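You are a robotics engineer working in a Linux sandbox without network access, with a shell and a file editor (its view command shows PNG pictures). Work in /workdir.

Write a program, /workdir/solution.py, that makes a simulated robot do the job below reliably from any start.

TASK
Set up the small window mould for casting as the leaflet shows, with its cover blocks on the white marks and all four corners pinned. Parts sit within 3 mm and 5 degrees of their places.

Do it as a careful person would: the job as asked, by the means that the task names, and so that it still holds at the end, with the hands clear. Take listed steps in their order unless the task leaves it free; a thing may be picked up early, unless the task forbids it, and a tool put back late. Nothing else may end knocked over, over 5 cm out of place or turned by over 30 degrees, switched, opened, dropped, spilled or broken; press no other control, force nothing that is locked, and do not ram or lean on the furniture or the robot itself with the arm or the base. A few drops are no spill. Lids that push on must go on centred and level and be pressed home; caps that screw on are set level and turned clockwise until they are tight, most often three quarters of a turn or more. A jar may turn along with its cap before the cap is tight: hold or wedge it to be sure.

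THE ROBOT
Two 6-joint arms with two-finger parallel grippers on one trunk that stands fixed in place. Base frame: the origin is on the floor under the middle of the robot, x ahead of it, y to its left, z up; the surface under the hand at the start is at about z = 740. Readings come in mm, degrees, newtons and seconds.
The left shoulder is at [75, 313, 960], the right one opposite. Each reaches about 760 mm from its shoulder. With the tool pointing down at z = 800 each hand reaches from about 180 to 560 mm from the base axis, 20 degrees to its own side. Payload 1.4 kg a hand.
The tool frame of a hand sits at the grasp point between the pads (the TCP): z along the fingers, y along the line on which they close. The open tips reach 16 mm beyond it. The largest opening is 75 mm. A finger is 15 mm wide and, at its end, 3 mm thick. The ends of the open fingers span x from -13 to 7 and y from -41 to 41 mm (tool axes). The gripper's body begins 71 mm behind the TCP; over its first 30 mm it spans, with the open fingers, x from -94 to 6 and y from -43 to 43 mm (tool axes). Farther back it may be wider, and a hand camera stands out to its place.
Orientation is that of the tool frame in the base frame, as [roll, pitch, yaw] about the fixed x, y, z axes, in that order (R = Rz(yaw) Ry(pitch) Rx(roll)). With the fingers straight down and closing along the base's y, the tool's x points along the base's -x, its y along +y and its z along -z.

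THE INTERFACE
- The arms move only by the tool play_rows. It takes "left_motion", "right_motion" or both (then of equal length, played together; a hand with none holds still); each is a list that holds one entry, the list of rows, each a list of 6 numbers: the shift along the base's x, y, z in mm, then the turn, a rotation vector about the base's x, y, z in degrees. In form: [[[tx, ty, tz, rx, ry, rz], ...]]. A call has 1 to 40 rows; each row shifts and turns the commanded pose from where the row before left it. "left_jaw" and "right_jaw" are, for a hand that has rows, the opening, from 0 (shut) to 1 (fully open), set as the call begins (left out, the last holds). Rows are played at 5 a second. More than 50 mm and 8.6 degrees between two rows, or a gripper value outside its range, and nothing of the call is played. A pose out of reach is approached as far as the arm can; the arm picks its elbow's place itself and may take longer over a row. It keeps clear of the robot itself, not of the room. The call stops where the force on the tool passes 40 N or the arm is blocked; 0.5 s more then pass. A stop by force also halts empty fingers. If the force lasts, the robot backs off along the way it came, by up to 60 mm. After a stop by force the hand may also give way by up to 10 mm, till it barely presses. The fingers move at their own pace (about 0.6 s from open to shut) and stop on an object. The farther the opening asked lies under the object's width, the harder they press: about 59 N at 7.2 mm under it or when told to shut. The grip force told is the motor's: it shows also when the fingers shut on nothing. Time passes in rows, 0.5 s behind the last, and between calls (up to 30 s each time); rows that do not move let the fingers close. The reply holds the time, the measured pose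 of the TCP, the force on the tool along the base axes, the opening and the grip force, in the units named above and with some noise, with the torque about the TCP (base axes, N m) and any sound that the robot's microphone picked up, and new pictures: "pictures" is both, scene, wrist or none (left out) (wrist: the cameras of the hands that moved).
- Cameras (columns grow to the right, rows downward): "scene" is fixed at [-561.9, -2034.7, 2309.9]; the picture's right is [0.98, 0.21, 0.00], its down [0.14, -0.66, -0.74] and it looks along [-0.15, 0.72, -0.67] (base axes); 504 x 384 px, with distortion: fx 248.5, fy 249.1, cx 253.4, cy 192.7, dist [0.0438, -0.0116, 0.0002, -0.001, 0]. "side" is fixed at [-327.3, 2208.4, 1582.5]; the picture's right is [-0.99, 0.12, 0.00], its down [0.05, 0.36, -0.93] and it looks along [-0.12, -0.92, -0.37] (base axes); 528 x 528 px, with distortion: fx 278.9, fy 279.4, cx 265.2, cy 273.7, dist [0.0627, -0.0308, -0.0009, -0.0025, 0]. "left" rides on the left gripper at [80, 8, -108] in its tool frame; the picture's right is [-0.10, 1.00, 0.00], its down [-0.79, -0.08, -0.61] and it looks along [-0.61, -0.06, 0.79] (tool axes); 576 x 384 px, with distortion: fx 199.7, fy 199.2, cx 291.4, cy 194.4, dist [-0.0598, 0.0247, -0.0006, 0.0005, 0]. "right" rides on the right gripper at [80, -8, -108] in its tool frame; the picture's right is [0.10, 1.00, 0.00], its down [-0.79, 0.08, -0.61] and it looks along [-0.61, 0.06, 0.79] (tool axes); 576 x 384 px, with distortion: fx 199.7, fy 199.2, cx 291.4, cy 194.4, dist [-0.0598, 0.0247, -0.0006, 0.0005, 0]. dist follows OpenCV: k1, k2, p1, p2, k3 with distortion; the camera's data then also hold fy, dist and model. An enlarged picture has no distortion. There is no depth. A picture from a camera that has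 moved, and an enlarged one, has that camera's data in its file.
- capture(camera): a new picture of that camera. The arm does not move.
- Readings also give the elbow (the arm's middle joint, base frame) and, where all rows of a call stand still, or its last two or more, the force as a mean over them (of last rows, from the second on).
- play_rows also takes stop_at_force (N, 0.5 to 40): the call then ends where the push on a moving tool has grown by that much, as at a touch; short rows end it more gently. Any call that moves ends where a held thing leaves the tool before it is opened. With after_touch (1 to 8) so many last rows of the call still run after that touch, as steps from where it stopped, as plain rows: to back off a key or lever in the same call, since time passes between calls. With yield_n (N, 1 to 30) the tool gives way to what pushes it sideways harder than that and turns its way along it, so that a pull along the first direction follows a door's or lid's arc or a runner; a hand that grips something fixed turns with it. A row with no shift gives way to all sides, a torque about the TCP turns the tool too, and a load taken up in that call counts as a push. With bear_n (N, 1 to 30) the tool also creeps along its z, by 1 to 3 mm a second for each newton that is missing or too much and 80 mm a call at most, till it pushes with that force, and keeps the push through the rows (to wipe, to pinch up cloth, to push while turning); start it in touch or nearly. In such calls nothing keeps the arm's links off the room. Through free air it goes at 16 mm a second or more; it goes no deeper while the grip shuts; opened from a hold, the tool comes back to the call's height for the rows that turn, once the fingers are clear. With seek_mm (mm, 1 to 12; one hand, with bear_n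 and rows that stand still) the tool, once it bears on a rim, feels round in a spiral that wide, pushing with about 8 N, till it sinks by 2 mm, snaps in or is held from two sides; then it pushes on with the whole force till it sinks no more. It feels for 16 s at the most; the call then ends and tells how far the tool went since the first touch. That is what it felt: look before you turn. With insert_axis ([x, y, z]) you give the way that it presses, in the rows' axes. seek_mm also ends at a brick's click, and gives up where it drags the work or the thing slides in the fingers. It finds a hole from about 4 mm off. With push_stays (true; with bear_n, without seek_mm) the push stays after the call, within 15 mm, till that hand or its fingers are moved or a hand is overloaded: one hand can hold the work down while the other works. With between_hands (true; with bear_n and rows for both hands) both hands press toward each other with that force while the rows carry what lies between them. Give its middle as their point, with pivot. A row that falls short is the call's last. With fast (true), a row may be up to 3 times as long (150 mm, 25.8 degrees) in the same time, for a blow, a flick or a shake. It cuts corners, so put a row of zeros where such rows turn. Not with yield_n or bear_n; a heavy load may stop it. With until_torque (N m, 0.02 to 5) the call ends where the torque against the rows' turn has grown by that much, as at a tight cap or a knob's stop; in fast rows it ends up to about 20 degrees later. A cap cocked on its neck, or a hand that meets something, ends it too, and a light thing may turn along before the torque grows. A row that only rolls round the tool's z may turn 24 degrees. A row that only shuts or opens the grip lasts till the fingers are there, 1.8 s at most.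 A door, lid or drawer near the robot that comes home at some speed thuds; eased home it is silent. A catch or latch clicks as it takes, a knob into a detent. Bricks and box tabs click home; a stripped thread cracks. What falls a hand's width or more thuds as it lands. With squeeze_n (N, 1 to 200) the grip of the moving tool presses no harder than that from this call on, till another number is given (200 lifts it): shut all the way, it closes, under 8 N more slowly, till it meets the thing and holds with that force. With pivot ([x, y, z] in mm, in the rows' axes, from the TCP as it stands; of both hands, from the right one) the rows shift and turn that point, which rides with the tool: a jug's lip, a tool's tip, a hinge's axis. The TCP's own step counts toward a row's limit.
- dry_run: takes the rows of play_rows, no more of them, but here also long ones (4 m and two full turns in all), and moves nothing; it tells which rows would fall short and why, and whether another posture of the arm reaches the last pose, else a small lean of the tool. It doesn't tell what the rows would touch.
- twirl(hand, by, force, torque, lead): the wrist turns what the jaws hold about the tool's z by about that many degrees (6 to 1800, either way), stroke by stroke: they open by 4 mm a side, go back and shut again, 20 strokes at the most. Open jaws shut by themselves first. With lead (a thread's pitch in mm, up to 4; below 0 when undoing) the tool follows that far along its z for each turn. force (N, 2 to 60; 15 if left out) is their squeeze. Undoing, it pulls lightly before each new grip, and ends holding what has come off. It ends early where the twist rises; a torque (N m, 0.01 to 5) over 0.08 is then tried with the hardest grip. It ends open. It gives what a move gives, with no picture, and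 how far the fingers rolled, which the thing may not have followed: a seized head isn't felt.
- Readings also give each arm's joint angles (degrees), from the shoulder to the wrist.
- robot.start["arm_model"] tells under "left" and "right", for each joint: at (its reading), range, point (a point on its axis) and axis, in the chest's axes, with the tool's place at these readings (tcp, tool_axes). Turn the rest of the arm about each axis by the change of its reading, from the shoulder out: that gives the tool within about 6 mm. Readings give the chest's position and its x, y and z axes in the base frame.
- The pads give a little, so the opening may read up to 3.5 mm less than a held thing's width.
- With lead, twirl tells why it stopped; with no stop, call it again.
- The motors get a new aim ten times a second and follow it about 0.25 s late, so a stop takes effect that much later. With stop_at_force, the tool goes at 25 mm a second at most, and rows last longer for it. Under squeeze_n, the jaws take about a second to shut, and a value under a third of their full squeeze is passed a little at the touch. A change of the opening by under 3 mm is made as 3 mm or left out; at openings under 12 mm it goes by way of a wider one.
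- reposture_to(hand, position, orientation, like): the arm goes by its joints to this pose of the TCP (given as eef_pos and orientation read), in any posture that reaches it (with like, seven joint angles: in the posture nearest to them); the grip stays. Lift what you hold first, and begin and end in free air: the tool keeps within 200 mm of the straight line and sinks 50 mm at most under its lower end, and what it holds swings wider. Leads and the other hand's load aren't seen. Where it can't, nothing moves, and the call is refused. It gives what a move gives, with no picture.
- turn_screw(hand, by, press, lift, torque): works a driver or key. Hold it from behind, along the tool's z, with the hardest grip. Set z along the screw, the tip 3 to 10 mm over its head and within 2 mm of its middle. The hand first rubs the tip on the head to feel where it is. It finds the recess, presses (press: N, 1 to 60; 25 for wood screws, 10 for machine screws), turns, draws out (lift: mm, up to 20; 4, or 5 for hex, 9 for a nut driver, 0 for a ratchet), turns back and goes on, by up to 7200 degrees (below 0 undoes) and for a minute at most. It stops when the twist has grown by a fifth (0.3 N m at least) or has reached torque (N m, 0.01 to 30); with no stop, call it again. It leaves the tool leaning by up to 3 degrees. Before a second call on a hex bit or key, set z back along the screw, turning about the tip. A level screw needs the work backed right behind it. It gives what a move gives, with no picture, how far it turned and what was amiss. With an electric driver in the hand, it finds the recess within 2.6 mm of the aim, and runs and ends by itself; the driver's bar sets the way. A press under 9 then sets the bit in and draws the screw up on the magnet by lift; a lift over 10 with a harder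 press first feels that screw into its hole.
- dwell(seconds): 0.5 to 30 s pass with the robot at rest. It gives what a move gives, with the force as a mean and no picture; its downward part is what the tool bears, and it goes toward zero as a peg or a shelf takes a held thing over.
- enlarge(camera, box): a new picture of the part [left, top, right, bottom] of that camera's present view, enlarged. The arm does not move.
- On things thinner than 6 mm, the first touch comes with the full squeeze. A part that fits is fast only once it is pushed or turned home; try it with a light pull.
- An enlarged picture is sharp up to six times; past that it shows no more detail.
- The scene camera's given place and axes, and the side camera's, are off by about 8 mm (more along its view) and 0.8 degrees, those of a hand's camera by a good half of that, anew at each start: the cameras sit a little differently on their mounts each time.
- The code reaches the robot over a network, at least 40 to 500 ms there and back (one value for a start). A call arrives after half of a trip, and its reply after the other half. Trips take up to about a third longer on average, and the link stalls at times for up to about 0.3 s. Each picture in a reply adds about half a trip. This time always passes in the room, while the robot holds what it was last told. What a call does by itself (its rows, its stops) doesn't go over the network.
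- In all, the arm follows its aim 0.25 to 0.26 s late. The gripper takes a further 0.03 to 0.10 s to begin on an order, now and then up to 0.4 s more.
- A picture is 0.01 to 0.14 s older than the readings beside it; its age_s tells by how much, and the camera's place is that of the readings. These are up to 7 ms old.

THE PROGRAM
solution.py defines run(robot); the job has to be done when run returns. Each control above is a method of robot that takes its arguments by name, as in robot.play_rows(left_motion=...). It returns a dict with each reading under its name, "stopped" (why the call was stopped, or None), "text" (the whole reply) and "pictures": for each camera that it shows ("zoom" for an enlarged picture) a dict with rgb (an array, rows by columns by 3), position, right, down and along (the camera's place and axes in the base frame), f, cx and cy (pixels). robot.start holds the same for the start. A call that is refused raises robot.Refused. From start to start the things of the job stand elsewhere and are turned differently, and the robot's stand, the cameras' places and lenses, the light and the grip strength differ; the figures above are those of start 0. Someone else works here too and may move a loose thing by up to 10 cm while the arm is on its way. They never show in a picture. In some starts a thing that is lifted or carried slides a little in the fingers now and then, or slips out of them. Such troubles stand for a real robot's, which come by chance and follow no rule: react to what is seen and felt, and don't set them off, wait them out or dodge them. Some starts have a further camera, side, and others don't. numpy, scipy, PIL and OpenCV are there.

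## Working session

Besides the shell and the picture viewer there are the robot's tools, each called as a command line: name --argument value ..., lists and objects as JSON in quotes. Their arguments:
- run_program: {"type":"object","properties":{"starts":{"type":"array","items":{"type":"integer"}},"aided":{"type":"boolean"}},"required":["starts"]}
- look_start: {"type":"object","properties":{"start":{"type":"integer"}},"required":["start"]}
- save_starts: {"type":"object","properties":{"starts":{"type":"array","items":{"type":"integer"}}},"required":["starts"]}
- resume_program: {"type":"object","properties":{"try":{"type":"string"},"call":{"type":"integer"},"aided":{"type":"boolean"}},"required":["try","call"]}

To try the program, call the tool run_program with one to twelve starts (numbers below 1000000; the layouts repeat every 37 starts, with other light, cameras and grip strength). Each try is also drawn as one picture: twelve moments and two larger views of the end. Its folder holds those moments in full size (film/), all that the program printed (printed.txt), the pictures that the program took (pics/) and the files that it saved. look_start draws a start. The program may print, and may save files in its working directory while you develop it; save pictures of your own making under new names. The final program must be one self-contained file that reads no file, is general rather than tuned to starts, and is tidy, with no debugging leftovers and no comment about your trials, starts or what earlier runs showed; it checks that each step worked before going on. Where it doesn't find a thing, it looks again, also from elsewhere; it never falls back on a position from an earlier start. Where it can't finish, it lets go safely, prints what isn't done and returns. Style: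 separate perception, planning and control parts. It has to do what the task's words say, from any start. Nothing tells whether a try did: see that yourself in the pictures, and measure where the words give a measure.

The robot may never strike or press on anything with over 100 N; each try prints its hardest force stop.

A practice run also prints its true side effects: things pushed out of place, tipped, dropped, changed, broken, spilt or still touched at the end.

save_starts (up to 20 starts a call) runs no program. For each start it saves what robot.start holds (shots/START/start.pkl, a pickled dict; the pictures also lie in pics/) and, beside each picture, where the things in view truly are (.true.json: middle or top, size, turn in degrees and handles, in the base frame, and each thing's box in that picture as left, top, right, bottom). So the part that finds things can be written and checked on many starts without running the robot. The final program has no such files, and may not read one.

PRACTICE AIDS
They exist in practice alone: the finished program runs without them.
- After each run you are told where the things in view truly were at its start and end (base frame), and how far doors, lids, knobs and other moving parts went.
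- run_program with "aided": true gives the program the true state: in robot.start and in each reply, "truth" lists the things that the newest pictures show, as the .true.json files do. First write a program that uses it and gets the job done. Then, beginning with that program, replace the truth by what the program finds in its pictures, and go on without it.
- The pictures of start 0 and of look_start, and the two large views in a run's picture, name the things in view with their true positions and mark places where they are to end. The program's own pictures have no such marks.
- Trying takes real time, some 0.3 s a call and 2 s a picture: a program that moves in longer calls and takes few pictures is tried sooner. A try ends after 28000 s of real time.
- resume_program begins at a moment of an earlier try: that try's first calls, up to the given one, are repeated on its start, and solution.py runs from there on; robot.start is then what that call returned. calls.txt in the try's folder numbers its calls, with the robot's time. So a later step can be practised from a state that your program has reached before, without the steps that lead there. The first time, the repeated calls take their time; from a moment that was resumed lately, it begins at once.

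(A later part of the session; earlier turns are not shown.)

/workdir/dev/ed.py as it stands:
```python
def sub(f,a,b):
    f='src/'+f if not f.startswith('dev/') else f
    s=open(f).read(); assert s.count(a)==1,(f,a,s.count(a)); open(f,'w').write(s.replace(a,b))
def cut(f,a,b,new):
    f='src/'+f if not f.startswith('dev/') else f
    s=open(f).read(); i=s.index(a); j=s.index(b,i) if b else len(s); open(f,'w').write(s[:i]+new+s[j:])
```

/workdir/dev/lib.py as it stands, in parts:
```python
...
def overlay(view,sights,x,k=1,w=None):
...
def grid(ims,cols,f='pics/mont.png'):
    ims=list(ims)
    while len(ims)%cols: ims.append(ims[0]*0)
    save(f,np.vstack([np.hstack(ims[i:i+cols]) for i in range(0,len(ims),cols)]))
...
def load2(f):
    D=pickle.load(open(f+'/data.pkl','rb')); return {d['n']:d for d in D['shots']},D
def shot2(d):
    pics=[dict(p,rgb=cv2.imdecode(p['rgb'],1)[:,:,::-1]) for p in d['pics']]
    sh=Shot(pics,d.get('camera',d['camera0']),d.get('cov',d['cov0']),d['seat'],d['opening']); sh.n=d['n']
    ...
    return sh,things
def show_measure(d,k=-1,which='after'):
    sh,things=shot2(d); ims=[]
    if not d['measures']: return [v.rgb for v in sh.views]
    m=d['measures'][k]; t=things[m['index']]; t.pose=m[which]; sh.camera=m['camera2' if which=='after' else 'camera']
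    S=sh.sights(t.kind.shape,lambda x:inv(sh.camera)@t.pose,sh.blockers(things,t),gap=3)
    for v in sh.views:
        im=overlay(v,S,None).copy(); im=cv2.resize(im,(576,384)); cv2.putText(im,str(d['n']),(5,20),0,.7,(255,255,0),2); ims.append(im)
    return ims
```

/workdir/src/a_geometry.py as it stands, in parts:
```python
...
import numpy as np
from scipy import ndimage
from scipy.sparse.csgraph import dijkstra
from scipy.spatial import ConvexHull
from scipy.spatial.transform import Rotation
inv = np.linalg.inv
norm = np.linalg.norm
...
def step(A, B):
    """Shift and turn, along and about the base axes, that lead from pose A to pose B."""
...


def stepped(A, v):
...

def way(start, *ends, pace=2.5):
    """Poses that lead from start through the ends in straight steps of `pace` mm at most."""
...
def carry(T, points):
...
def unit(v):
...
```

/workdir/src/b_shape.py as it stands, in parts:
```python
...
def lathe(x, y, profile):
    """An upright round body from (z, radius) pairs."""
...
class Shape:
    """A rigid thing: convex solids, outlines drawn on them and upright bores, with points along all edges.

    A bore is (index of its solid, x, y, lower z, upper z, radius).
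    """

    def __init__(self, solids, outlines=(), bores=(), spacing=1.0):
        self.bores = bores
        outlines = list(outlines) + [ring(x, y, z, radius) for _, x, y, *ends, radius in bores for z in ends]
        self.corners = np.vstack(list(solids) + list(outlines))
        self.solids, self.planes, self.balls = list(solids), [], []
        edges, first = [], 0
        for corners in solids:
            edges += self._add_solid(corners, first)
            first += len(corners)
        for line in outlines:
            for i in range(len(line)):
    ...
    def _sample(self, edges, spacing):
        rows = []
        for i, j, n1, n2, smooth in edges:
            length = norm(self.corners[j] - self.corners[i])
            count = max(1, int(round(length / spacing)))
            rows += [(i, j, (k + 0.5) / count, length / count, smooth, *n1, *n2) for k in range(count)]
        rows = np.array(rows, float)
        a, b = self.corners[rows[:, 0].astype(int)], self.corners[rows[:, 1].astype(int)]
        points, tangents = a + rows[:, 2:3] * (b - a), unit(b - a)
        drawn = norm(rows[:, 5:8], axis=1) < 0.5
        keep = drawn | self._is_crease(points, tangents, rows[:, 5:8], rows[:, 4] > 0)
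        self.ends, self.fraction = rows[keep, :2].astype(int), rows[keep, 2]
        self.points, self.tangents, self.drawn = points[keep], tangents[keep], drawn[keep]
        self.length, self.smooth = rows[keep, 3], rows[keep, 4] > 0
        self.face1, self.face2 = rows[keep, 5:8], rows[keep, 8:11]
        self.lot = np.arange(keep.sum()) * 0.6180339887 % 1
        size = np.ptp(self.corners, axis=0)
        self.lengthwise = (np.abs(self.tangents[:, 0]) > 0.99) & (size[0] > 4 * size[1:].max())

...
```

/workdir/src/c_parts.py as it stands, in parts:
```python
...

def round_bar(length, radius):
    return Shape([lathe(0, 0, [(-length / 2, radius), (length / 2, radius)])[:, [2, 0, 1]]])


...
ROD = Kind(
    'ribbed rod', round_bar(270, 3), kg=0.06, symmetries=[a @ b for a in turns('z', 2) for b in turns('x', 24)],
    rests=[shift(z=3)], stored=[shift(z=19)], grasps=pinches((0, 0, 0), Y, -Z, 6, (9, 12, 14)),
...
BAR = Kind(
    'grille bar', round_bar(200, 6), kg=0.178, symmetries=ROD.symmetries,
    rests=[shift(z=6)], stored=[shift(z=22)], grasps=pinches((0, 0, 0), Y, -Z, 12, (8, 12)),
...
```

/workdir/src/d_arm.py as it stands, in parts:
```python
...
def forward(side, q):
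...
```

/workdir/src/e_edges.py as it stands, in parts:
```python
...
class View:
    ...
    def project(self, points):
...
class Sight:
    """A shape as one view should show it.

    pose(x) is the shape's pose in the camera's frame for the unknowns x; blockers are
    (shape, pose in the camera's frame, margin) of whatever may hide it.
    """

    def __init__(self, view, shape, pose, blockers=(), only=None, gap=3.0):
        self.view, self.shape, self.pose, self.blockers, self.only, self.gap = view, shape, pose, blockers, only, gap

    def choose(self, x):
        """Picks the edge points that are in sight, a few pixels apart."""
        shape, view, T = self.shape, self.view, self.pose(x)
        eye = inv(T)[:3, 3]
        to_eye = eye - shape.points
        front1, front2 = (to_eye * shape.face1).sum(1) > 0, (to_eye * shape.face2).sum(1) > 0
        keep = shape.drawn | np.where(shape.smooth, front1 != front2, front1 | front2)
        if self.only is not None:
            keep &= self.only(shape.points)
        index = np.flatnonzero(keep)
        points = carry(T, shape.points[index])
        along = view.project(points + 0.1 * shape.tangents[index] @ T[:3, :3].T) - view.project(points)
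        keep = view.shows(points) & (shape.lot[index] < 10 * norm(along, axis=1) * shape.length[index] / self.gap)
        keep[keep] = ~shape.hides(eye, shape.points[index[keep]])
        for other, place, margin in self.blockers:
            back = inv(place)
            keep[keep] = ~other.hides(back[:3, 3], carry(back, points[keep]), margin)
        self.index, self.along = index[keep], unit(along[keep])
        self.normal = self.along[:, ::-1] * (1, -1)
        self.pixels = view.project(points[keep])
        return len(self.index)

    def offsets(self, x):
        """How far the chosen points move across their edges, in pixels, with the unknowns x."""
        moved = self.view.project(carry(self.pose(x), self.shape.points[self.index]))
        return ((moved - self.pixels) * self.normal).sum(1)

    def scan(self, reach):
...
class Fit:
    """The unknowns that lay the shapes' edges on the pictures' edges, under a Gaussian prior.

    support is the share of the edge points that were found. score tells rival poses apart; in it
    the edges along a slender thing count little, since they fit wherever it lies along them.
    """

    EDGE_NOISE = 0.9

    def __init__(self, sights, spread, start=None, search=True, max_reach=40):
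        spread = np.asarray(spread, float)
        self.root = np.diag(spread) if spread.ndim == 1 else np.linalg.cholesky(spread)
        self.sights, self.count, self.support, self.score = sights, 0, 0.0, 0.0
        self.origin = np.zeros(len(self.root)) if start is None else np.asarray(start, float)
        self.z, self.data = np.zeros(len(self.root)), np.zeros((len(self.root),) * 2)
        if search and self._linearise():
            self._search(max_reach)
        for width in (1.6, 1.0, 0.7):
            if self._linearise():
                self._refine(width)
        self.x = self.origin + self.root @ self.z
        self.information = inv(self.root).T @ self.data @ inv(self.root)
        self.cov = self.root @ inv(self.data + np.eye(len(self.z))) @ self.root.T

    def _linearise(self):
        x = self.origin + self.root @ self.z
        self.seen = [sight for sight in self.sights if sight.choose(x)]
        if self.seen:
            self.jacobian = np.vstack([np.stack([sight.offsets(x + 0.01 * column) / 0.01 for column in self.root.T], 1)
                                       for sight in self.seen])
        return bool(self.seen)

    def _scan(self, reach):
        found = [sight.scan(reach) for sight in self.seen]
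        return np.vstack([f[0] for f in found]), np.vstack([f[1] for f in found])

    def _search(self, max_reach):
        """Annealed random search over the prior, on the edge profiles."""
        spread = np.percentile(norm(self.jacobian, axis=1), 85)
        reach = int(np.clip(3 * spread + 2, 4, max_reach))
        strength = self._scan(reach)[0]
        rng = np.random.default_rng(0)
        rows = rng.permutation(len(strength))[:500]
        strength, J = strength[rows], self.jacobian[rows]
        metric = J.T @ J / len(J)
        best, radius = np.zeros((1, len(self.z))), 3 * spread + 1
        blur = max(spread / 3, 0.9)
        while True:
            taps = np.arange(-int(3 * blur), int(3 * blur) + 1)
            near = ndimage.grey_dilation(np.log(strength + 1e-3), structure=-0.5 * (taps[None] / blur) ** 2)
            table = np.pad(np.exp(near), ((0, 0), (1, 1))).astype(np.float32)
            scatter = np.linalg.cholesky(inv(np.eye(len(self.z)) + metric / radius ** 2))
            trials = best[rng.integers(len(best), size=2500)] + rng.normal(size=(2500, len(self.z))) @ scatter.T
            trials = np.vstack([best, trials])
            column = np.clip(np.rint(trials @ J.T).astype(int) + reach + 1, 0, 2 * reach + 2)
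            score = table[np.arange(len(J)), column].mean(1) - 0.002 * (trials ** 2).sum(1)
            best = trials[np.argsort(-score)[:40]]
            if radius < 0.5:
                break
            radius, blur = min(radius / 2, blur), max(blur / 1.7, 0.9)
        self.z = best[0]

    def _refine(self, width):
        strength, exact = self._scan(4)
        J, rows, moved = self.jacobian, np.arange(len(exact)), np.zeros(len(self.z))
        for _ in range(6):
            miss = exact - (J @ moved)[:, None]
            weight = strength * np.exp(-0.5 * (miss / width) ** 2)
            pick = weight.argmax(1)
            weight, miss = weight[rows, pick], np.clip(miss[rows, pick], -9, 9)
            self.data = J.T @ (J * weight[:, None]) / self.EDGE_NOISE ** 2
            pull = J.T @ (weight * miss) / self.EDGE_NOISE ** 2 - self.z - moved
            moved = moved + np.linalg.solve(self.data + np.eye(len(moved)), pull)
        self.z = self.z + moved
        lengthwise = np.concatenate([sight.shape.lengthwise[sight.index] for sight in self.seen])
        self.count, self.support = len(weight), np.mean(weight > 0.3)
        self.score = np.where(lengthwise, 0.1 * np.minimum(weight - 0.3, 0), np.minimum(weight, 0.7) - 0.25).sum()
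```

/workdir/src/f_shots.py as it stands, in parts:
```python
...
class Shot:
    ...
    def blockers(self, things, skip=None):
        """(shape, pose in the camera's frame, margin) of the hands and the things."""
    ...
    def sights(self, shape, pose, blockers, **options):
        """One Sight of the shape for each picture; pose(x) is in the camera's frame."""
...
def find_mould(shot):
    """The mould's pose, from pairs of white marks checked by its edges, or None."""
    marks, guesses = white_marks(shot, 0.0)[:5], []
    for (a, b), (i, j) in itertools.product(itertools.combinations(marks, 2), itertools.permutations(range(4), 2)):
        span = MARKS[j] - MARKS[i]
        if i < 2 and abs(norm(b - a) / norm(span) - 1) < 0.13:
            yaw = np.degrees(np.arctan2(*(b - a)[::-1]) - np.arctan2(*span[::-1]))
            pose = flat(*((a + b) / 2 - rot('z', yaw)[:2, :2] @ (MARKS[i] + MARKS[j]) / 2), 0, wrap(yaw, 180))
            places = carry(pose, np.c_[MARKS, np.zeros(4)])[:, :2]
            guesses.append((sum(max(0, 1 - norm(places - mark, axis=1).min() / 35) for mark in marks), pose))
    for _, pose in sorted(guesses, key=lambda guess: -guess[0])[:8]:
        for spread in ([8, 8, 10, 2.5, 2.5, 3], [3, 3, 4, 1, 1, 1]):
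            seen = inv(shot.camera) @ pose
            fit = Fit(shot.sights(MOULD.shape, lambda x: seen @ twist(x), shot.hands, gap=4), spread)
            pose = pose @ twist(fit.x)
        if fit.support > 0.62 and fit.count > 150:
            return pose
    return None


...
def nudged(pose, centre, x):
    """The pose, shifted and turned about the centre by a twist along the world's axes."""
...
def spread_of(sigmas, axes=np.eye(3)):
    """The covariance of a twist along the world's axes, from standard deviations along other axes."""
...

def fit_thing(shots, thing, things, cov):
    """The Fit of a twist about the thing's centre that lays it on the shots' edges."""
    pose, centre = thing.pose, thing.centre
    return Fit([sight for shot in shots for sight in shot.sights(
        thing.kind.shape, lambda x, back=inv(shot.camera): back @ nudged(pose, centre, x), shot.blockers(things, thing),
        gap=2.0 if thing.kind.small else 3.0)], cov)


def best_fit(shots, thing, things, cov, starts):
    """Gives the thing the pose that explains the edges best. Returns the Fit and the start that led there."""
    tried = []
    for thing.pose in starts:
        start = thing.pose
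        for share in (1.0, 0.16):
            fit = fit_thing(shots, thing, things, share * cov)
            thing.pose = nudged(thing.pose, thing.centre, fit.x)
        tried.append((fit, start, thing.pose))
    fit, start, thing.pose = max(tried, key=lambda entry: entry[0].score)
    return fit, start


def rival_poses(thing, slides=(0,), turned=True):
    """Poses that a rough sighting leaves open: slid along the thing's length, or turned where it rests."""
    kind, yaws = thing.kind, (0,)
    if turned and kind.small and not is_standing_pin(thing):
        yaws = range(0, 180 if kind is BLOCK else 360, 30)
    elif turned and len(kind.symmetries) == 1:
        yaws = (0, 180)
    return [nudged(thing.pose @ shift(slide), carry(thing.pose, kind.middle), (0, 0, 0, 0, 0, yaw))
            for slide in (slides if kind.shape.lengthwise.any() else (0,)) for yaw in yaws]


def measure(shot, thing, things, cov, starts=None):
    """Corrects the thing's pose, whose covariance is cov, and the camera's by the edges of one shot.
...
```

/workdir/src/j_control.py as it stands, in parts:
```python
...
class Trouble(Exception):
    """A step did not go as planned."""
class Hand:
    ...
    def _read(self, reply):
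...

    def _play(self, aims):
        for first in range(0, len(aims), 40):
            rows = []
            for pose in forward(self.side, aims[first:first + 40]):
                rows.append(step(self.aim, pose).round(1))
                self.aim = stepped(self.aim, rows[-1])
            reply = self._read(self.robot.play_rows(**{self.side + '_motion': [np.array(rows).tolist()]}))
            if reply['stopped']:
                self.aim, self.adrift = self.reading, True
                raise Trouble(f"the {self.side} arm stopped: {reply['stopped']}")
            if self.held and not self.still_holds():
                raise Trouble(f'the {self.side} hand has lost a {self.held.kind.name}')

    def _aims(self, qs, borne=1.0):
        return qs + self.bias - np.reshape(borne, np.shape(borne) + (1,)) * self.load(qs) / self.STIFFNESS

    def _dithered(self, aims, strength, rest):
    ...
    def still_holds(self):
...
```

```bash
cd /workdir; cat > dev/ee.py <<'EOF'
import sys; sys.path.insert(0,'dev')
from ed import *
B='b_shape.py'
sub(B,"""    A bore is (index of its solid, x, y, lower z, upper z, radius).
    \"\"\"

    def __init__(self, solids, outlines=(), bores=(), spacing=1.0):
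        self.bores = bores
""","""    A bore is (index of its solid, x, y, lower z, upper z, radius). swell is by about how many mm the real
    thing may look fatter or thinner.
    \"\"\"

    def __init__(self, solids, outlines=(), bores=(), spacing=1.0, swell=0.1):
        self.bores, self.swell = bores, swell
""")
sub(B,"        self.lot = ","        self.outward = self.swell * unit(self.face1 + self.face2)\n        self.lot = ")
sub('c_parts.py',"""def round_bar(length, radius):
    return Shape([lathe(0, 0, [(-length / 2, radius), (length / 2, radius)])[:, [2, 0, 1]]])
""","""def round_bar(length, radius, swell):
    return Shape([lathe(0, 0, [(-length / 2, radius), (length / 2, radius)])[:, [2, 0, 1]]], swell=swell)
""")
sub('c_parts.py',"round_bar(270, 3)","round_bar(269.4, 2.75, 0.3)")
sub('c_parts.py',"round_bar(200, 6)","round_bar(200, 6, 0.3)")
E='e_edges.py'
sub(E,"""    pose(x) is the shape's pose in the camera's frame for the unknowns x; blockers are
    (shape, pose in the camera's frame, margin) of whatever may hide it.
""","""    pose(x) is the shape's pose in the camera's frame for the unknowns x, the last of which is its swell;
    blockers are (shape, pose in the camera's frame, margin) of whatever may hide it.
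""")
sub(E,"""    def __init__(self, view, shape, pose, blockers=(), only=None, gap=3.0):
        self.view, self.shape, self.pose, self.blockers, self.only, self.gap = view, shape, pose, blockers, only, gap
""","""    def __init__(self, view, shape, pose, blockers=(), gap=3.0):
        self.view, self.shape, self.pose, self.blockers, self.gap = view, shape, pose, blockers, gap
""")
sub(E,"""        keep = shape.drawn | np.where(shape.smooth, front1 != front2, front1 | front2)
        if self.only is not None:
            keep &= self.only(shape.points)
        index = np.flatnonzero(keep)
""","""        index = np.flatnonzero(shape.drawn | np.where(shape.smooth, front1 != front2, front1 | front2))
""")
sub(E,"""        self.pixels = view.project(points[keep])
        return len(self.index)
""","""        self.pixels = self._project(x)
        return len(self.index)

    def _project(self, x):
        return self.view.project(carry(self.pose(x), self.shape.points[self.index] + x[-1] * self.shape.outward[self.index]))
""")
sub(E,"""        moved = self.view.project(carry(self.pose(x), self.shape.points[self.index]))
        return ((moved - self.pixels) * self.normal).sum(1)
""","""        return ((self._project(x) - self.pixels) * self.normal).sum(1)
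""")
cut(E,"    EDGE_NOISE = 0.9","    def _scan(self","""    EDGE_NOISE = 0.9
    INDEPENDENT_POINTS = 150

    def __init__(self, sights, cov, search=True):
        self.root = block_diag(np.linalg.cholesky(cov), 1.0)
        self.sights, self.count, self.support, self.score = sights, 0, 0.0, 0.0
        self.z, self.data = np.zeros(7), np.zeros((7, 7))
        if search and self._linearise():
            self._search()
        for width in (1.6, 0.8):
            if self._linearise():
                self._refine(width)
        self.x = (self.root @ self.z)[:6]
        self.cov = (self.root @ inv(self.data + np.eye(7)) @ self.root.T)[:6, :6]
        self.information = inv(self.cov) - inv(cov)

    def _linearise(self):
        x = self.root @ self.z
        self.seen = [sight for sight in self.sights if sight.choose(x)]
        if self.seen:
            self.jacobian = np.vstack([np.stack([sight.offsets(x + 0.01 * column) / 0.01 for column in self.root.T], 1)
                                       for sight in self.seen])
        return bool(self.seen)

""")
sub(E,"def _search(self, max_reach):","def _search(self):")
sub(E,"4, max_reach))","4, 40))")
cut(E,"        for _ in range(6):\n            miss = exact","        self.z = self.z + moved","""        roughness = J[:, -1] ** 2
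        for share in (1.5, 1.2, 1, 1, 1, 1):
            miss = exact - (J @ moved)[:, None]
            weight = strength * np.exp(-0.5 * miss ** 2 / ((share * width) ** 2 + roughness[:, None] / 2))
            pick = weight.argmax(1)
            weight, miss = weight[rows, pick], np.clip(miss[rows, pick], -9, 9)
            trust = weight / (self.EDGE_NOISE ** 2 + roughness) / max(weight.sum() / self.INDEPENDENT_POINTS, 1)
            self.data = J.T @ (J * trust[:, None])
            moved = moved + np.linalg.solve(self.data + np.eye(7), J.T @ (trust * miss) - self.z - moved)
""")
sub('a_geometry.py',"from scipy import ndimage\n","from scipy import ndimage\nfrom scipy.linalg import block_diag\n")
F='f_shots.py'
sub(F,"shot.hands, gap=4), spread)","shot.hands, gap=4), spread_of(spread))")
cut(F,"def best_fit(","def rival_poses",'''def best_fit(shots, thing, things, cov, starts):
    """Gives the thing the pose that explains the edges best. Returns the Fit and the start that led there.

    A wide search can be lured away by strong edges nearby, so a narrow one is a rival to it.
    """
    tried = []
    for start, shares in [(starts[0], (0.1, 0.1))] + [(start, (1.0, 0.16)) for start in starts]:
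        thing.pose = start
        for share, search in zip(shares, (True, False)):
            fit = fit_thing(shots, thing, things, share * cov, search)
            thing.pose = nudged(thing.pose, thing.centre, fit.x)
        tried.append((fit, start, thing.pose))
        if len(starts) == 1 and thing.kind.small and fit.support > 0.88:
            break
    fit, start, thing.pose = max(tried, key=lambda entry: entry[0].score)
    return fit, start


''')
sub(F,"def fit_thing(shots, thing, things, cov):","def fit_thing(shots, thing, things, cov, search):")
sub(F,"else 3.0)], cov)","else 3.0)], cov, search)")
J='j_control.py'
cut(J,"    def _play(self, aims):","    def _aims(",'''    def _play(self, aims):
        """Sends the arm through joint aims, one row each, or several where a step is too long for a row."""
        rows = []
        for pose in forward(self.side, aims):
            for part in way(self.aim, pose, pace=34) if norm(step(self.aim, pose) * (1, 1, 1, 6, 6, 6)) > 48 else [pose]:
                row = step(self.aim, part).round(1)
                self.aim = stepped(self.aim, row)
                rows.append(row.tolist())
        for first in range(0, len(rows), 40):
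            reply = self._read(self.robot.play_rows(**{self.side + '_motion': [rows[first:first + 40]]}))
            stopped = reply['stopped'] or ('out of reach' in reply['text'] and 'it does not get any farther')
            if stopped or (self.held and not self.still_holds()):
                self.aim, self.adrift = self.reading, True
                raise Trouble(f'the {self.side} arm stopped: ' + (stopped or 'its fingers are empty'))

''')
EOF
python dev/ee.py; cat > dev/t1.py <<'EOF'
# replays logged measures with the present code: python dev/t1.py run [kind]
import sys; sys.path.insert(0,'dev')
from lib import *
TN={'cover block':'cover block','ribbed rod':'ribbed rod','grille bar':'short grille bar','core frame':'core frame','long wall':'long mould wall','short wall':'short mould wall','corner pin':'corner pin'}
def terr(thing,truth,W):
    T=[t for t in truth or [] if t['name']==TN.get(thing.kind.name)]
    if not T or W is None: return np.full(3,np.nan)
    c=carry(thing.pose,(thing.kind.shape.corners.min(0)+thing.kind.shape.corners.max(0))/2)
    t=min(T,key=lambda t:norm(carry(W,t['centre'])-c)); return c-carry(W,t['centre'])
np.set_printoptions(precision=1)
K=os.environ.get('K',''); lo,hi=map(int,os.environ.get('N','0,9999').split(','))
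for run in sys.argv[1:]:
  S,D=load2(run); t0=time.time()
  for n,d in S.items():
    for m in d['measures']:
        sh,things=shot2(d); t=things[m['index']]
        if K not in t.kind.name or not lo<=n<=hi: continue
        t.pose=m['before']; e0=terr(t,d['truth'],D['world']); t.pose=m['after']; e1=terr(t,d['truth'],D['world'])
        t.pose=m['before']; sh.camera=m['camera']; sh.cov=m['scov']
        fit,cov=measure(sh,t,things,m['cov'],m['starts'])
        e2=terr(t,d['truth'],D['world'])
        if os.environ.get('B') and norm(e2-e1)<1 and fit.support>.7: continue
        print(n,t.kind.name[-5:],'H' if d['held'] else ' ',f'n{fit.count} sup{fit.support:.2f} before',e0,'old',e1,'new',e2,'turn',step(m['before'],t.pose)[3:],'sig',np.sqrt(np.diag(cov))[:3])
  print(time.time()-t0)
EOF
export OMP_NUM_THREADS=1; K=rod N=270,480 python dev/t1.py runs/028_start17;  B=1 K=block python dev/t1.py runs/028_start17 runs/028_start18
```

```text
281 d rod   n542 sup0.96 before [-1.  -1.3  0. ] old [-2.2 -1.8 -0.4] new [ 1.  -0.3  0. ] turn [-0.  -0.  -0.2] sig [1.  0.6 0.3]
285 d rod   n148 sup0.95 before [-6.5  1.2  0. ] old [-5.7 -0.8 -0.1] new [-5.3 -0.3  0. ] turn [-0.  -0.1 -0.5] sig [2.7 0.8 0.3]
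292 d rod H n111 sup0.96 before [-0.4 -7.6 -1.2] old [-0.5 -7.6 -5.4] new [ 0.6 -8.6 -4.1] turn [-2.7 -0.  -0.1] sig [0.3 3.8 2.9]
296 d rod   n292 sup0.92 before [-1.5 -7.6 -7.4] old [-0.6 -2.6  0.6] new [-1.  -8.1  1.3] turn [-8.7  0.3  0.9] sig [0.2 0.8 0.4]
311 d rod   n395 sup0.97 before [ 2.5 -2.   0.5] old [ 1.9 -0.8 -2. ] new [ 0.2 -0.1  0.7] turn [0.  0.  0.4] sig [0.5 0.5 0.7]
315 d rod   n459 sup0.87 before [ 1.9 -0.8 -2. ] old [ 0.7  0.  -0.4] new [0.3 0.4 0.5] turn [-0.9  0.1 -0.6] sig [0.2 0.3 0.3]
320 d rod   n538 sup0.93 before [ 0.7  0.  -0.4] old [ 0.6  0.1 -0.4] new [ 0.8 -0.4 -0.3] turn [-0.1 -0.  -0.1] sig [0.2 0.5 0.3]
324 d rod   n154 sup0.99 before [ 0.6  0.1 -0.4] old [-0.1  0.1 -0.5] new [-0.1  0.  -0.4] turn [-0.   0.   0.1] sig [0.1 3.  0.3]
333 d rod H n112 sup0.93 before [ 0.2 -0.6 -0.2] old [-0.1 -0.5  0.8] new [ 1.1 -0.6 -0.4] turn [-0.1 -0.   0.3] sig [0.7 4.  2.9]
337 d rod   n56 sup0.89 before [-0.1 -0.5  0.8] old [-0.2  0.6  0.9] new [-0.   0.   0.6] turn [ 0.2 -0.   0. ] sig [0.3 0.8 1.2]
349 d rod   n463 sup0.96 before [-0.5  0.   0.5] old [-0.6  2.3 -5. ] new [ 0.3 -0.1  1.2] turn [-0.1 -0.   0.1] sig [0.1 0.9 0.4]
354 d rod   n403 sup0.93 before [-0.6  2.3 -5. ] old [ 2.2  2.6 -5.3] new [ 2.1  2.8 -5. ] turn [ 0.  -0.  -0.2] sig [0.1 0.5 0.3]
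358 d rod   n128 sup1.00 before [ 2.2  2.6 -5.3] old [ 1.1  2.6 -5.3] new [ 2.   2.6 -5.3] turn [ 0.  -0.   0.1] sig [0.1 3.  0.3]
366 d rod H n112 sup1.00 before [ 0.9  2.6 -4.4] old [ 0.8  2.5 -2.9] new [ 1.   2.6 -4.3] turn [0.4 0.  0.2] sig [0.6 4.  2.8]
370 d rod   n161 sup0.90 before [ 0.8  2.5 -2.9] old [ 0.6 -3.7 -2.1] new [ 0.1 -4.   0.2] turn [-0.8 -0.2 -0.2] sig [0.1 0.5 0.5]
383 d rod   n544 sup0.94 before [-0.5 -3.   0.5] old [-0.6  0.4 -0. ] new [ 0.1 -0.2  1.2] turn [ 0.2 -0.   0.5] sig [0.1 0.4 0.9]
388 d rod   n491 sup0.92 before [-0.6  0.4 -0. ] old [-0.3  0.5 -0. ] new [ 0.2 -0.3 -0. ] turn [-0.   0.  -0.3] sig [0.1 0.5 0.3]
392 d rod   n151 sup0.99 before [-0.3  0.5 -0. ] old [-0.4  0.5 -0. ] new [ 0.7  0.5 -0. ] turn [-0.  -0.   0.4] sig [0.1 3.  0.3]
399 d rod H n117 sup1.00 before [-0.1 -2.   0.7] old [-0.5 -1.9  1.4] new [ 0.7 -1.8  0.5] turn [-0.3 -0.   0.3] sig [0.7 4.  2.9]
403 d rod   n181 sup0.90 before [-0.5 -1.9  1.4] old [-0.3  0.5  0.1] new [-0.3 -1.2  0.5] turn [ 1.7 -0.1  0.4] sig [0.1 0.6 0.4]
414 d rod   n481 sup0.92 before [-0.5  1.   0.5] old [ 1.7  2.3 -6.9] new [-0.   0.2  0.6] turn [-0.4  0.   0.6] sig [0.2 0.7 0.6]
419 d rod   n427 sup0.95 before [ 1.7  2.3 -6.9] old [-0.5  4.4 -7.1] new [ 0.1 -4.2 -6.8] turn [ 0.  -0.   0.1] sig [0.  0.4 0.3]
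423 d rod   n131 sup1.00 before [-0.5  4.4 -7.1] old [ 0.4  4.4 -7.2] new [ 0.3  4.4 -7.1] turn [-0. -0. -0.] sig [0.1 3.  0.3]
430 d rod H n112 sup1.00 before [ 0.3  6.8 -3.9] old [ 0.1  6.7 -2.5] new [ 0.4  6.8 -3.8] turn [0.5 0.  0.2] sig [0.6 4.  2.8]
434 d rod   n110 sup0.93 before [ 0.1  6.7 -2.5] old [ 0.3 -5.3 -5. ] new [ 0.3 -0.4 -3.1] turn [-0.4 -0.  -0.1] sig [0.2 1.6 1.3]
446 d rod   n480 sup0.91 before [-2.5 -5.   0.5] old [-0.3 -5.6 -3.5] new [ 0.2 -5.1  0.5] turn [-0.   0.  -0.3] sig [0.1 0.7 1. ]
451 d rod   n455 sup0.90 before [-0.3 -5.6 -3.5] old [-0.9 -3.8 -3.8] new [-0.7  1.1 -3.4] turn [ 0.1 -0.  -0.1] sig [0.1 0.3 0.3]
455 d rod   n139 sup1.00 before [-0.9 -3.8 -3.8] old [ 0.8 -3.8 -3.8] new [ 1.6 -3.8 -3.8] turn [-0.  -0.   0.4] sig [0.1 3.  0.3]
463 d rod H n119 sup1.00 before [ 1.8 -3.9 -4.6] old [ 0.7 -3.9 -1.8] new [ 2.5 -3.8 -4.8] turn [-0.2 -0.   0.4] sig [0.7 4.  2.9]
467 d rod   n148 sup0.86 before [ 0.7 -3.9 -1.8] old [ 0.5 -6.7 -1.2] new [ 0.4 -7.3 -0.2] turn [-0.2 -0.2 -0. ] sig [0.2 0.6 0.6]
478 d rod   n466 sup0.90 before [-2.5 -7.   0.5] old [-0.6 -4.8 -5.7] new [-0.  -6.4  0.4] turn [ 0.  -0.  -0.1] sig [0.  0.7 1.4]
30.334670305252075
194 block H n245 sup0.80 before [ 0.4 -0.3  1.9] old [-6.4  0.8  6.2] new [-6.  -0.3  5.7] turn [0.7 2.1 0.9] sig [0.3 0.3 0.4]
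258 block H n276 sup0.69 before [1.2 0.2 0.9] old [-8.   2.5 12.2] new [-8.1  0.2 12.2] turn [0.5 8.  0.4] sig [0.2 0.1 0.3]
268 block H n164 sup0.95 before [-9.8  1.9 10. ] old [ 0.  -0.3  0.2] new [ 0.7 -0.4 -0.6] turn [0.  0.5 0. ] sig [0.4 0.2 0.4]
8.601274967193604
106 block   n46 sup0.96 before [-1.5  1.   0.5] old [-5.7 -0.2  0.4] new [-0.  -0.2  0.6] turn [ 0.  -0.   0.5] sig [0.5 0.2 0.3]
132 block H n249 sup0.94 before [-8.6  0.2  8.6] old [-0.3  0.3  0.8] new [ 0.8  0.3 -0.2] turn [ 0.3 -0.5  0.4] sig [0.3 0.1 0.4]
3.6589932441711426
```

```bash
cd /workdir; export OMP_NUM_THREADS=1; python - <<'EOF'
import sys; sys.path.insert(0,'dev')
from lib import *
S,D=load2('runs/028_start17'); ims=[]
for n in (296,370,467,419):
    d=S[n]; m=d['measures'][-1]; sh,things=shot2(d); t=things[m['index']]
    t.pose=m['before']; sh.camera=m['camera']; sh.cov=m['scov']
    fit,cov=measure(sh,t,things,m['cov'],m['starts'])
    Ss=sh.sights(t.kind.shape,lambda x:inv(sh.camera)@t.pose,sh.blockers(things,t),gap=3)
    a=[cv2.resize(overlay(v,Ss,np.zeros(7)).copy(),(432,288),interpolation=cv2.INTER_AREA) for v in sh.views]; ims+=(a+[a[0]*0]*3)[:3]
grid(ims,3)
EOF
sed -i 's/overlay(v,S,None)/overlay(v,S,np.zeros(7))/' dev/lib.py
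```

```text
(no output)
```

View /workdir/pics/mont.png

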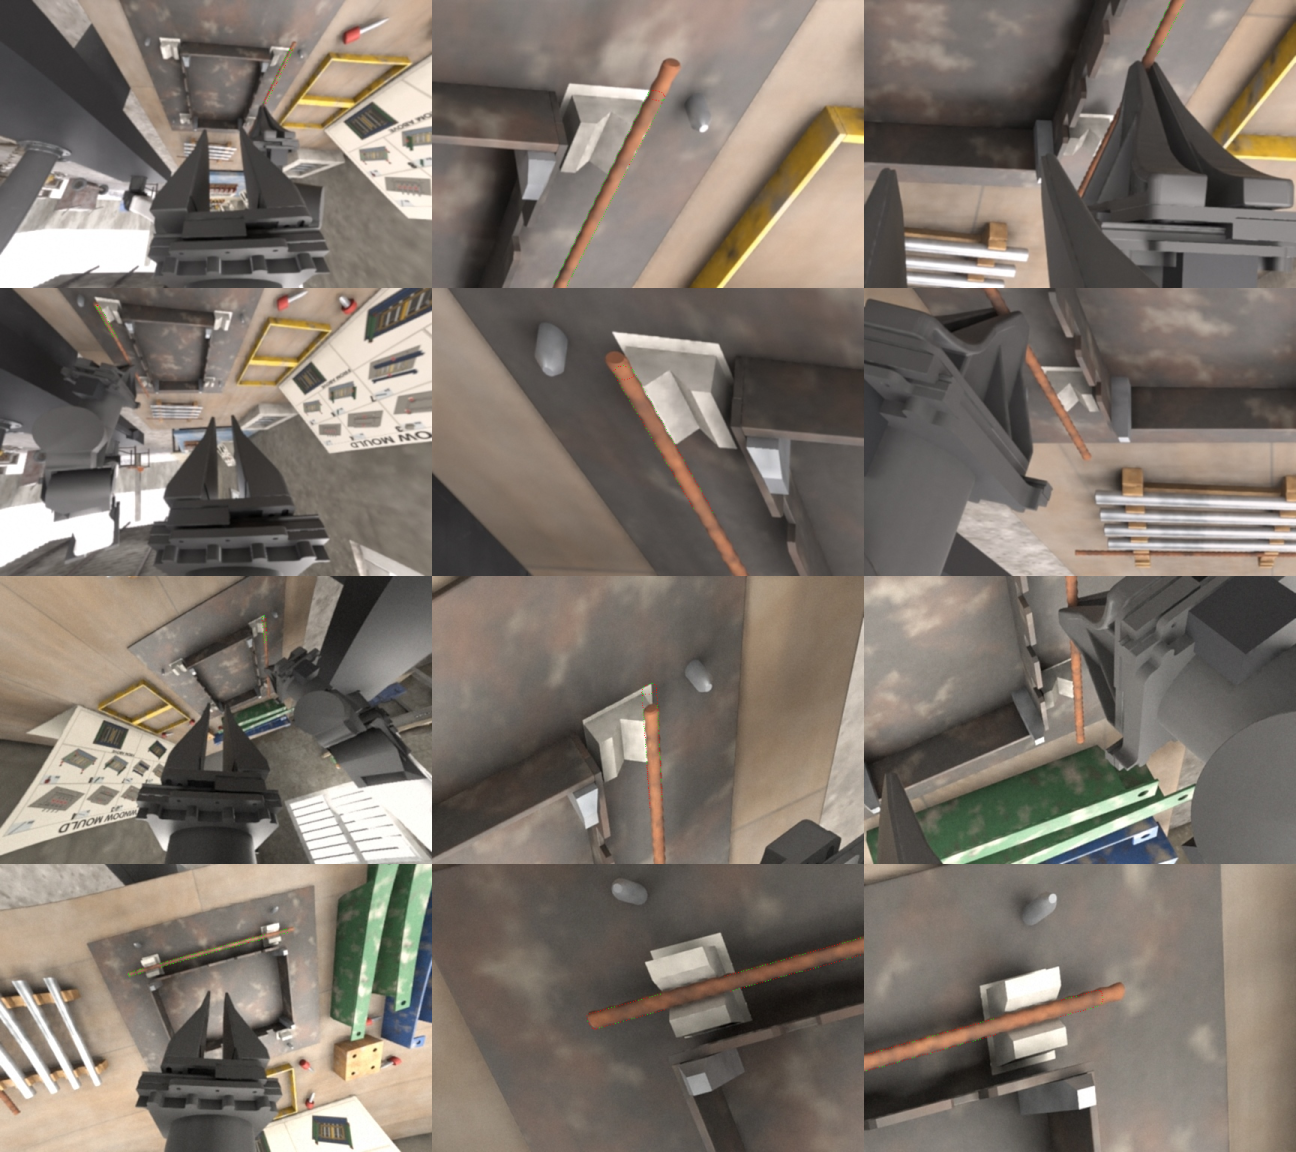

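```bash
cd /workdir; export OMP_NUM_THREADS=1; sed -n '/^MOVE 714/,$p' runs/028_start17/log.txt | grep -v settle | cut -c1-200; python - <<'EOF'
import sys; sys.path.insert(0,'dev')
from lib import *
S,D=load2('runs/028_start17'); ims=[]
print([(n,len(d['pics'])) for n,d in S.items() if n>709])
for n in [n for n,d in S.items() if n>709 and len(d['pics'])>1 and d['measures']][:4]:
    d=S[n]; m=d['measures'][-1]; sh,things=shot2(d); t=things[m['index']]
    t.pose=m['before']; sh.camera=m['camera']; sh.cov=m['scov']
    fit,cov=measure(sh,t,things,m['cov'],m['starts']); print(n,fit.support)
    Ss=sh.sights(t.kind.shape,lambda x:inv(sh.camera)@t.pose,sh.blockers(things,t),gap=3)
    a=[cv2.resize(overlay(v,Ss,np.zeros(7)).copy(),(432,288),interpolation=cv2.INTER_AREA) for v in sh.views]; ims+=(a+[a[0]*0]*3)[:3]
grid(ims,3)
EOF
```

```text
MOVE 714 grille bar left risk3.9 [ -16. -261.] lean16 -> [ 0. 22.] lean6 goal grip[-0.5  0.   8. ] askew0
    look 718 l fix[-1.5  0.6 -1.2 -0.1 -0.2 -0. ]
      measure n159 sup0.73 sc0 d[-0.9  0.1 -0.1 -0.  -0.   0.3] sig[1.3 0.3 0.3] cam[ 0.  -0.   0.1] err[-0.5 -0.5 -0.1] yaw0 tilt0
  picked 723 opening 11.2
    look 727 l fix[-0.6 -0.2  0.1 -0.1 -0.1  0. ]
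      measure n121 sup0.74 sc-1 d[ 0.2  0.4 -6.4  0.1 -3.5  0.4] sig[4.  0.2 2. ] cam[0. 0. 0.] err[ 1.2  0.8 -8.2] yaw0 tilt18
    look 731 r fix[0.  0.6 0.7 0.2 0.1 0.1]
      measure n207 sup0.48 sc-3 d[-5.4 -0.2 -4.   0.   3.6 -0.2] sig[0.2 0.2 0.2] cam[-0. -0.  0.] err[ -4.3  -0.4 -12.2] yaw-0 tilt18
  lower 737 True [ 0.3  0.   1.7  0.1 -0.  -0. ]
    look 743 l fix[ 1.1 -0.6  0.2 -0.  -0.  -0. ]
      measure n452 sup0.75 sc19 d[ 4.6  0.3  1.3  0.6  1.2 -0.2] sig[0.1 0.1 0.3] cam[ 0. -0. -0.] err[0.6 0.3 1.7] yaw-0 tilt23
  CHECK 743 off [4.6 0.3 1.3] [4.8 1.2]
STATE 743 cpu 486
    look 747 l fix[ 0.  -0.6  0.3  0.1 -0.2  0. ]
      measure n436 sup0.76 sc11 d[ 0.3  0.  -0.2  0.   0.3 -0.1] sig[0.  0.1 0.2] cam[-0.  0.  0.] err[0.9 0.3 1.5] yaw-0 tilt23
MOVE 747 grille bar left risk3.8 [ 5. 22.] lean2 -> [ 0. 66.] lean0 goal grip[-0.5  0.   8. ] askew0
    look 751 l fix[-0.3  0.1  0.2 -0.1 -0.1 -0. ]
      measure n163 sup0.44 sc-2 d[ 1.7  1.5  0.   0.  -0.1  0.9] sig[1.1 0.1 0.3] cam[ 0. -0. -0.] err[2.6 1.9 1.5] yaw1 tilt23
a grille bar is not where it was
    look 753 l fix[ 0.2  0.4 -0.1  0.1 -0.2 -0. ]
    look 755 l fix[ 0.7  0.3  0.6 -0.  -0.1 -0. ]
    look 757 l fix[ 0.3 -0.3 -0.6  0.1 -0.   0.1]
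    look 759 l fix[-0.9 -0.1 -0.8 -0.  -0.   0. ]
  stock grille bar [((-43.0), (22.0), (0.48), (0.6))] 
STATE 759 cpu 502
    look 763 l fix[-0.4 -0.2  0.7 -0.1 -0.1  0.1]
      measure n432 sup0.52 sc-8 d[11.9 -0.9  0.4  0.  -0.3  0.2] sig[0.4 0.1 0.3] cam[-0. -0. -0.] err[-35.2  -0.5  -2.6] yaw0 tilt23
MOVE 764 grille bar right risk4.0 [-31.  21.] lean12 -> [  0. -66.] lean12 goal grip[-0.5  0.   8. ] askew0
    look 768 r fix[ 0.4  0.2 -0.1 -0.   0.   0. ]
      measure n157 sup0.45 sc-3 d[ 3.   1.8  0.  -0.  -0.2 -0.8] sig[0.6 0.1 0.3] cam[-0. -0. -0.] err[-32.2   1.3  -2.6] yaw-1 tilt23
  picked 772 opening 11.4
    look 776 r fix[ 0.1 -0.1  0.2  0.1  0.1  0.1]
      measure n116 sup0.52 sc1 d[ 4.5  1.4 -4.1 -0.2 -7.1 -0.6] sig[0.2 0.2 2. ] cam[-0.  0. -0.] err[-27.3   1.4  -9.6] yaw-1 tilt23
    look 780 l fix[ 0.6  0.   0.7  0.  -0.2 -0.1]
      measure n184 sup0.28 sc-6 d[ 8.2  0.5 -5.5  0.1  7.2  0.7] sig[0.1 0.2 0.3] cam[-0. -0. -0.] err[-19.1   1.9 -15.2] yaw0 tilt23
a grille bar is not where it was
RECOVER 780 [(None, False, 30.2), ('grille bar', False, 11.4)]
EXC TypeError("_() got an unexpected keyword argument 'careful'") ['run:1997', 'run:1896', 'finish:1888', 'install:1872', 'recover:1863']
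calls 780 t 2695.1 cpu 509 placed 4
[(714, 3), (718, 1), (727, 1), (731, 3), (743, 3), (747, 3), (751, 1), (753, 1), (755, 1), (757, 1), (759, 1), (763, 3), (768, 1), (776, 1), (780, 3)]
714 0.821917808219178
731 0.5247524752475248
743 0.8348214285714286
747 0.7540229885057471
```

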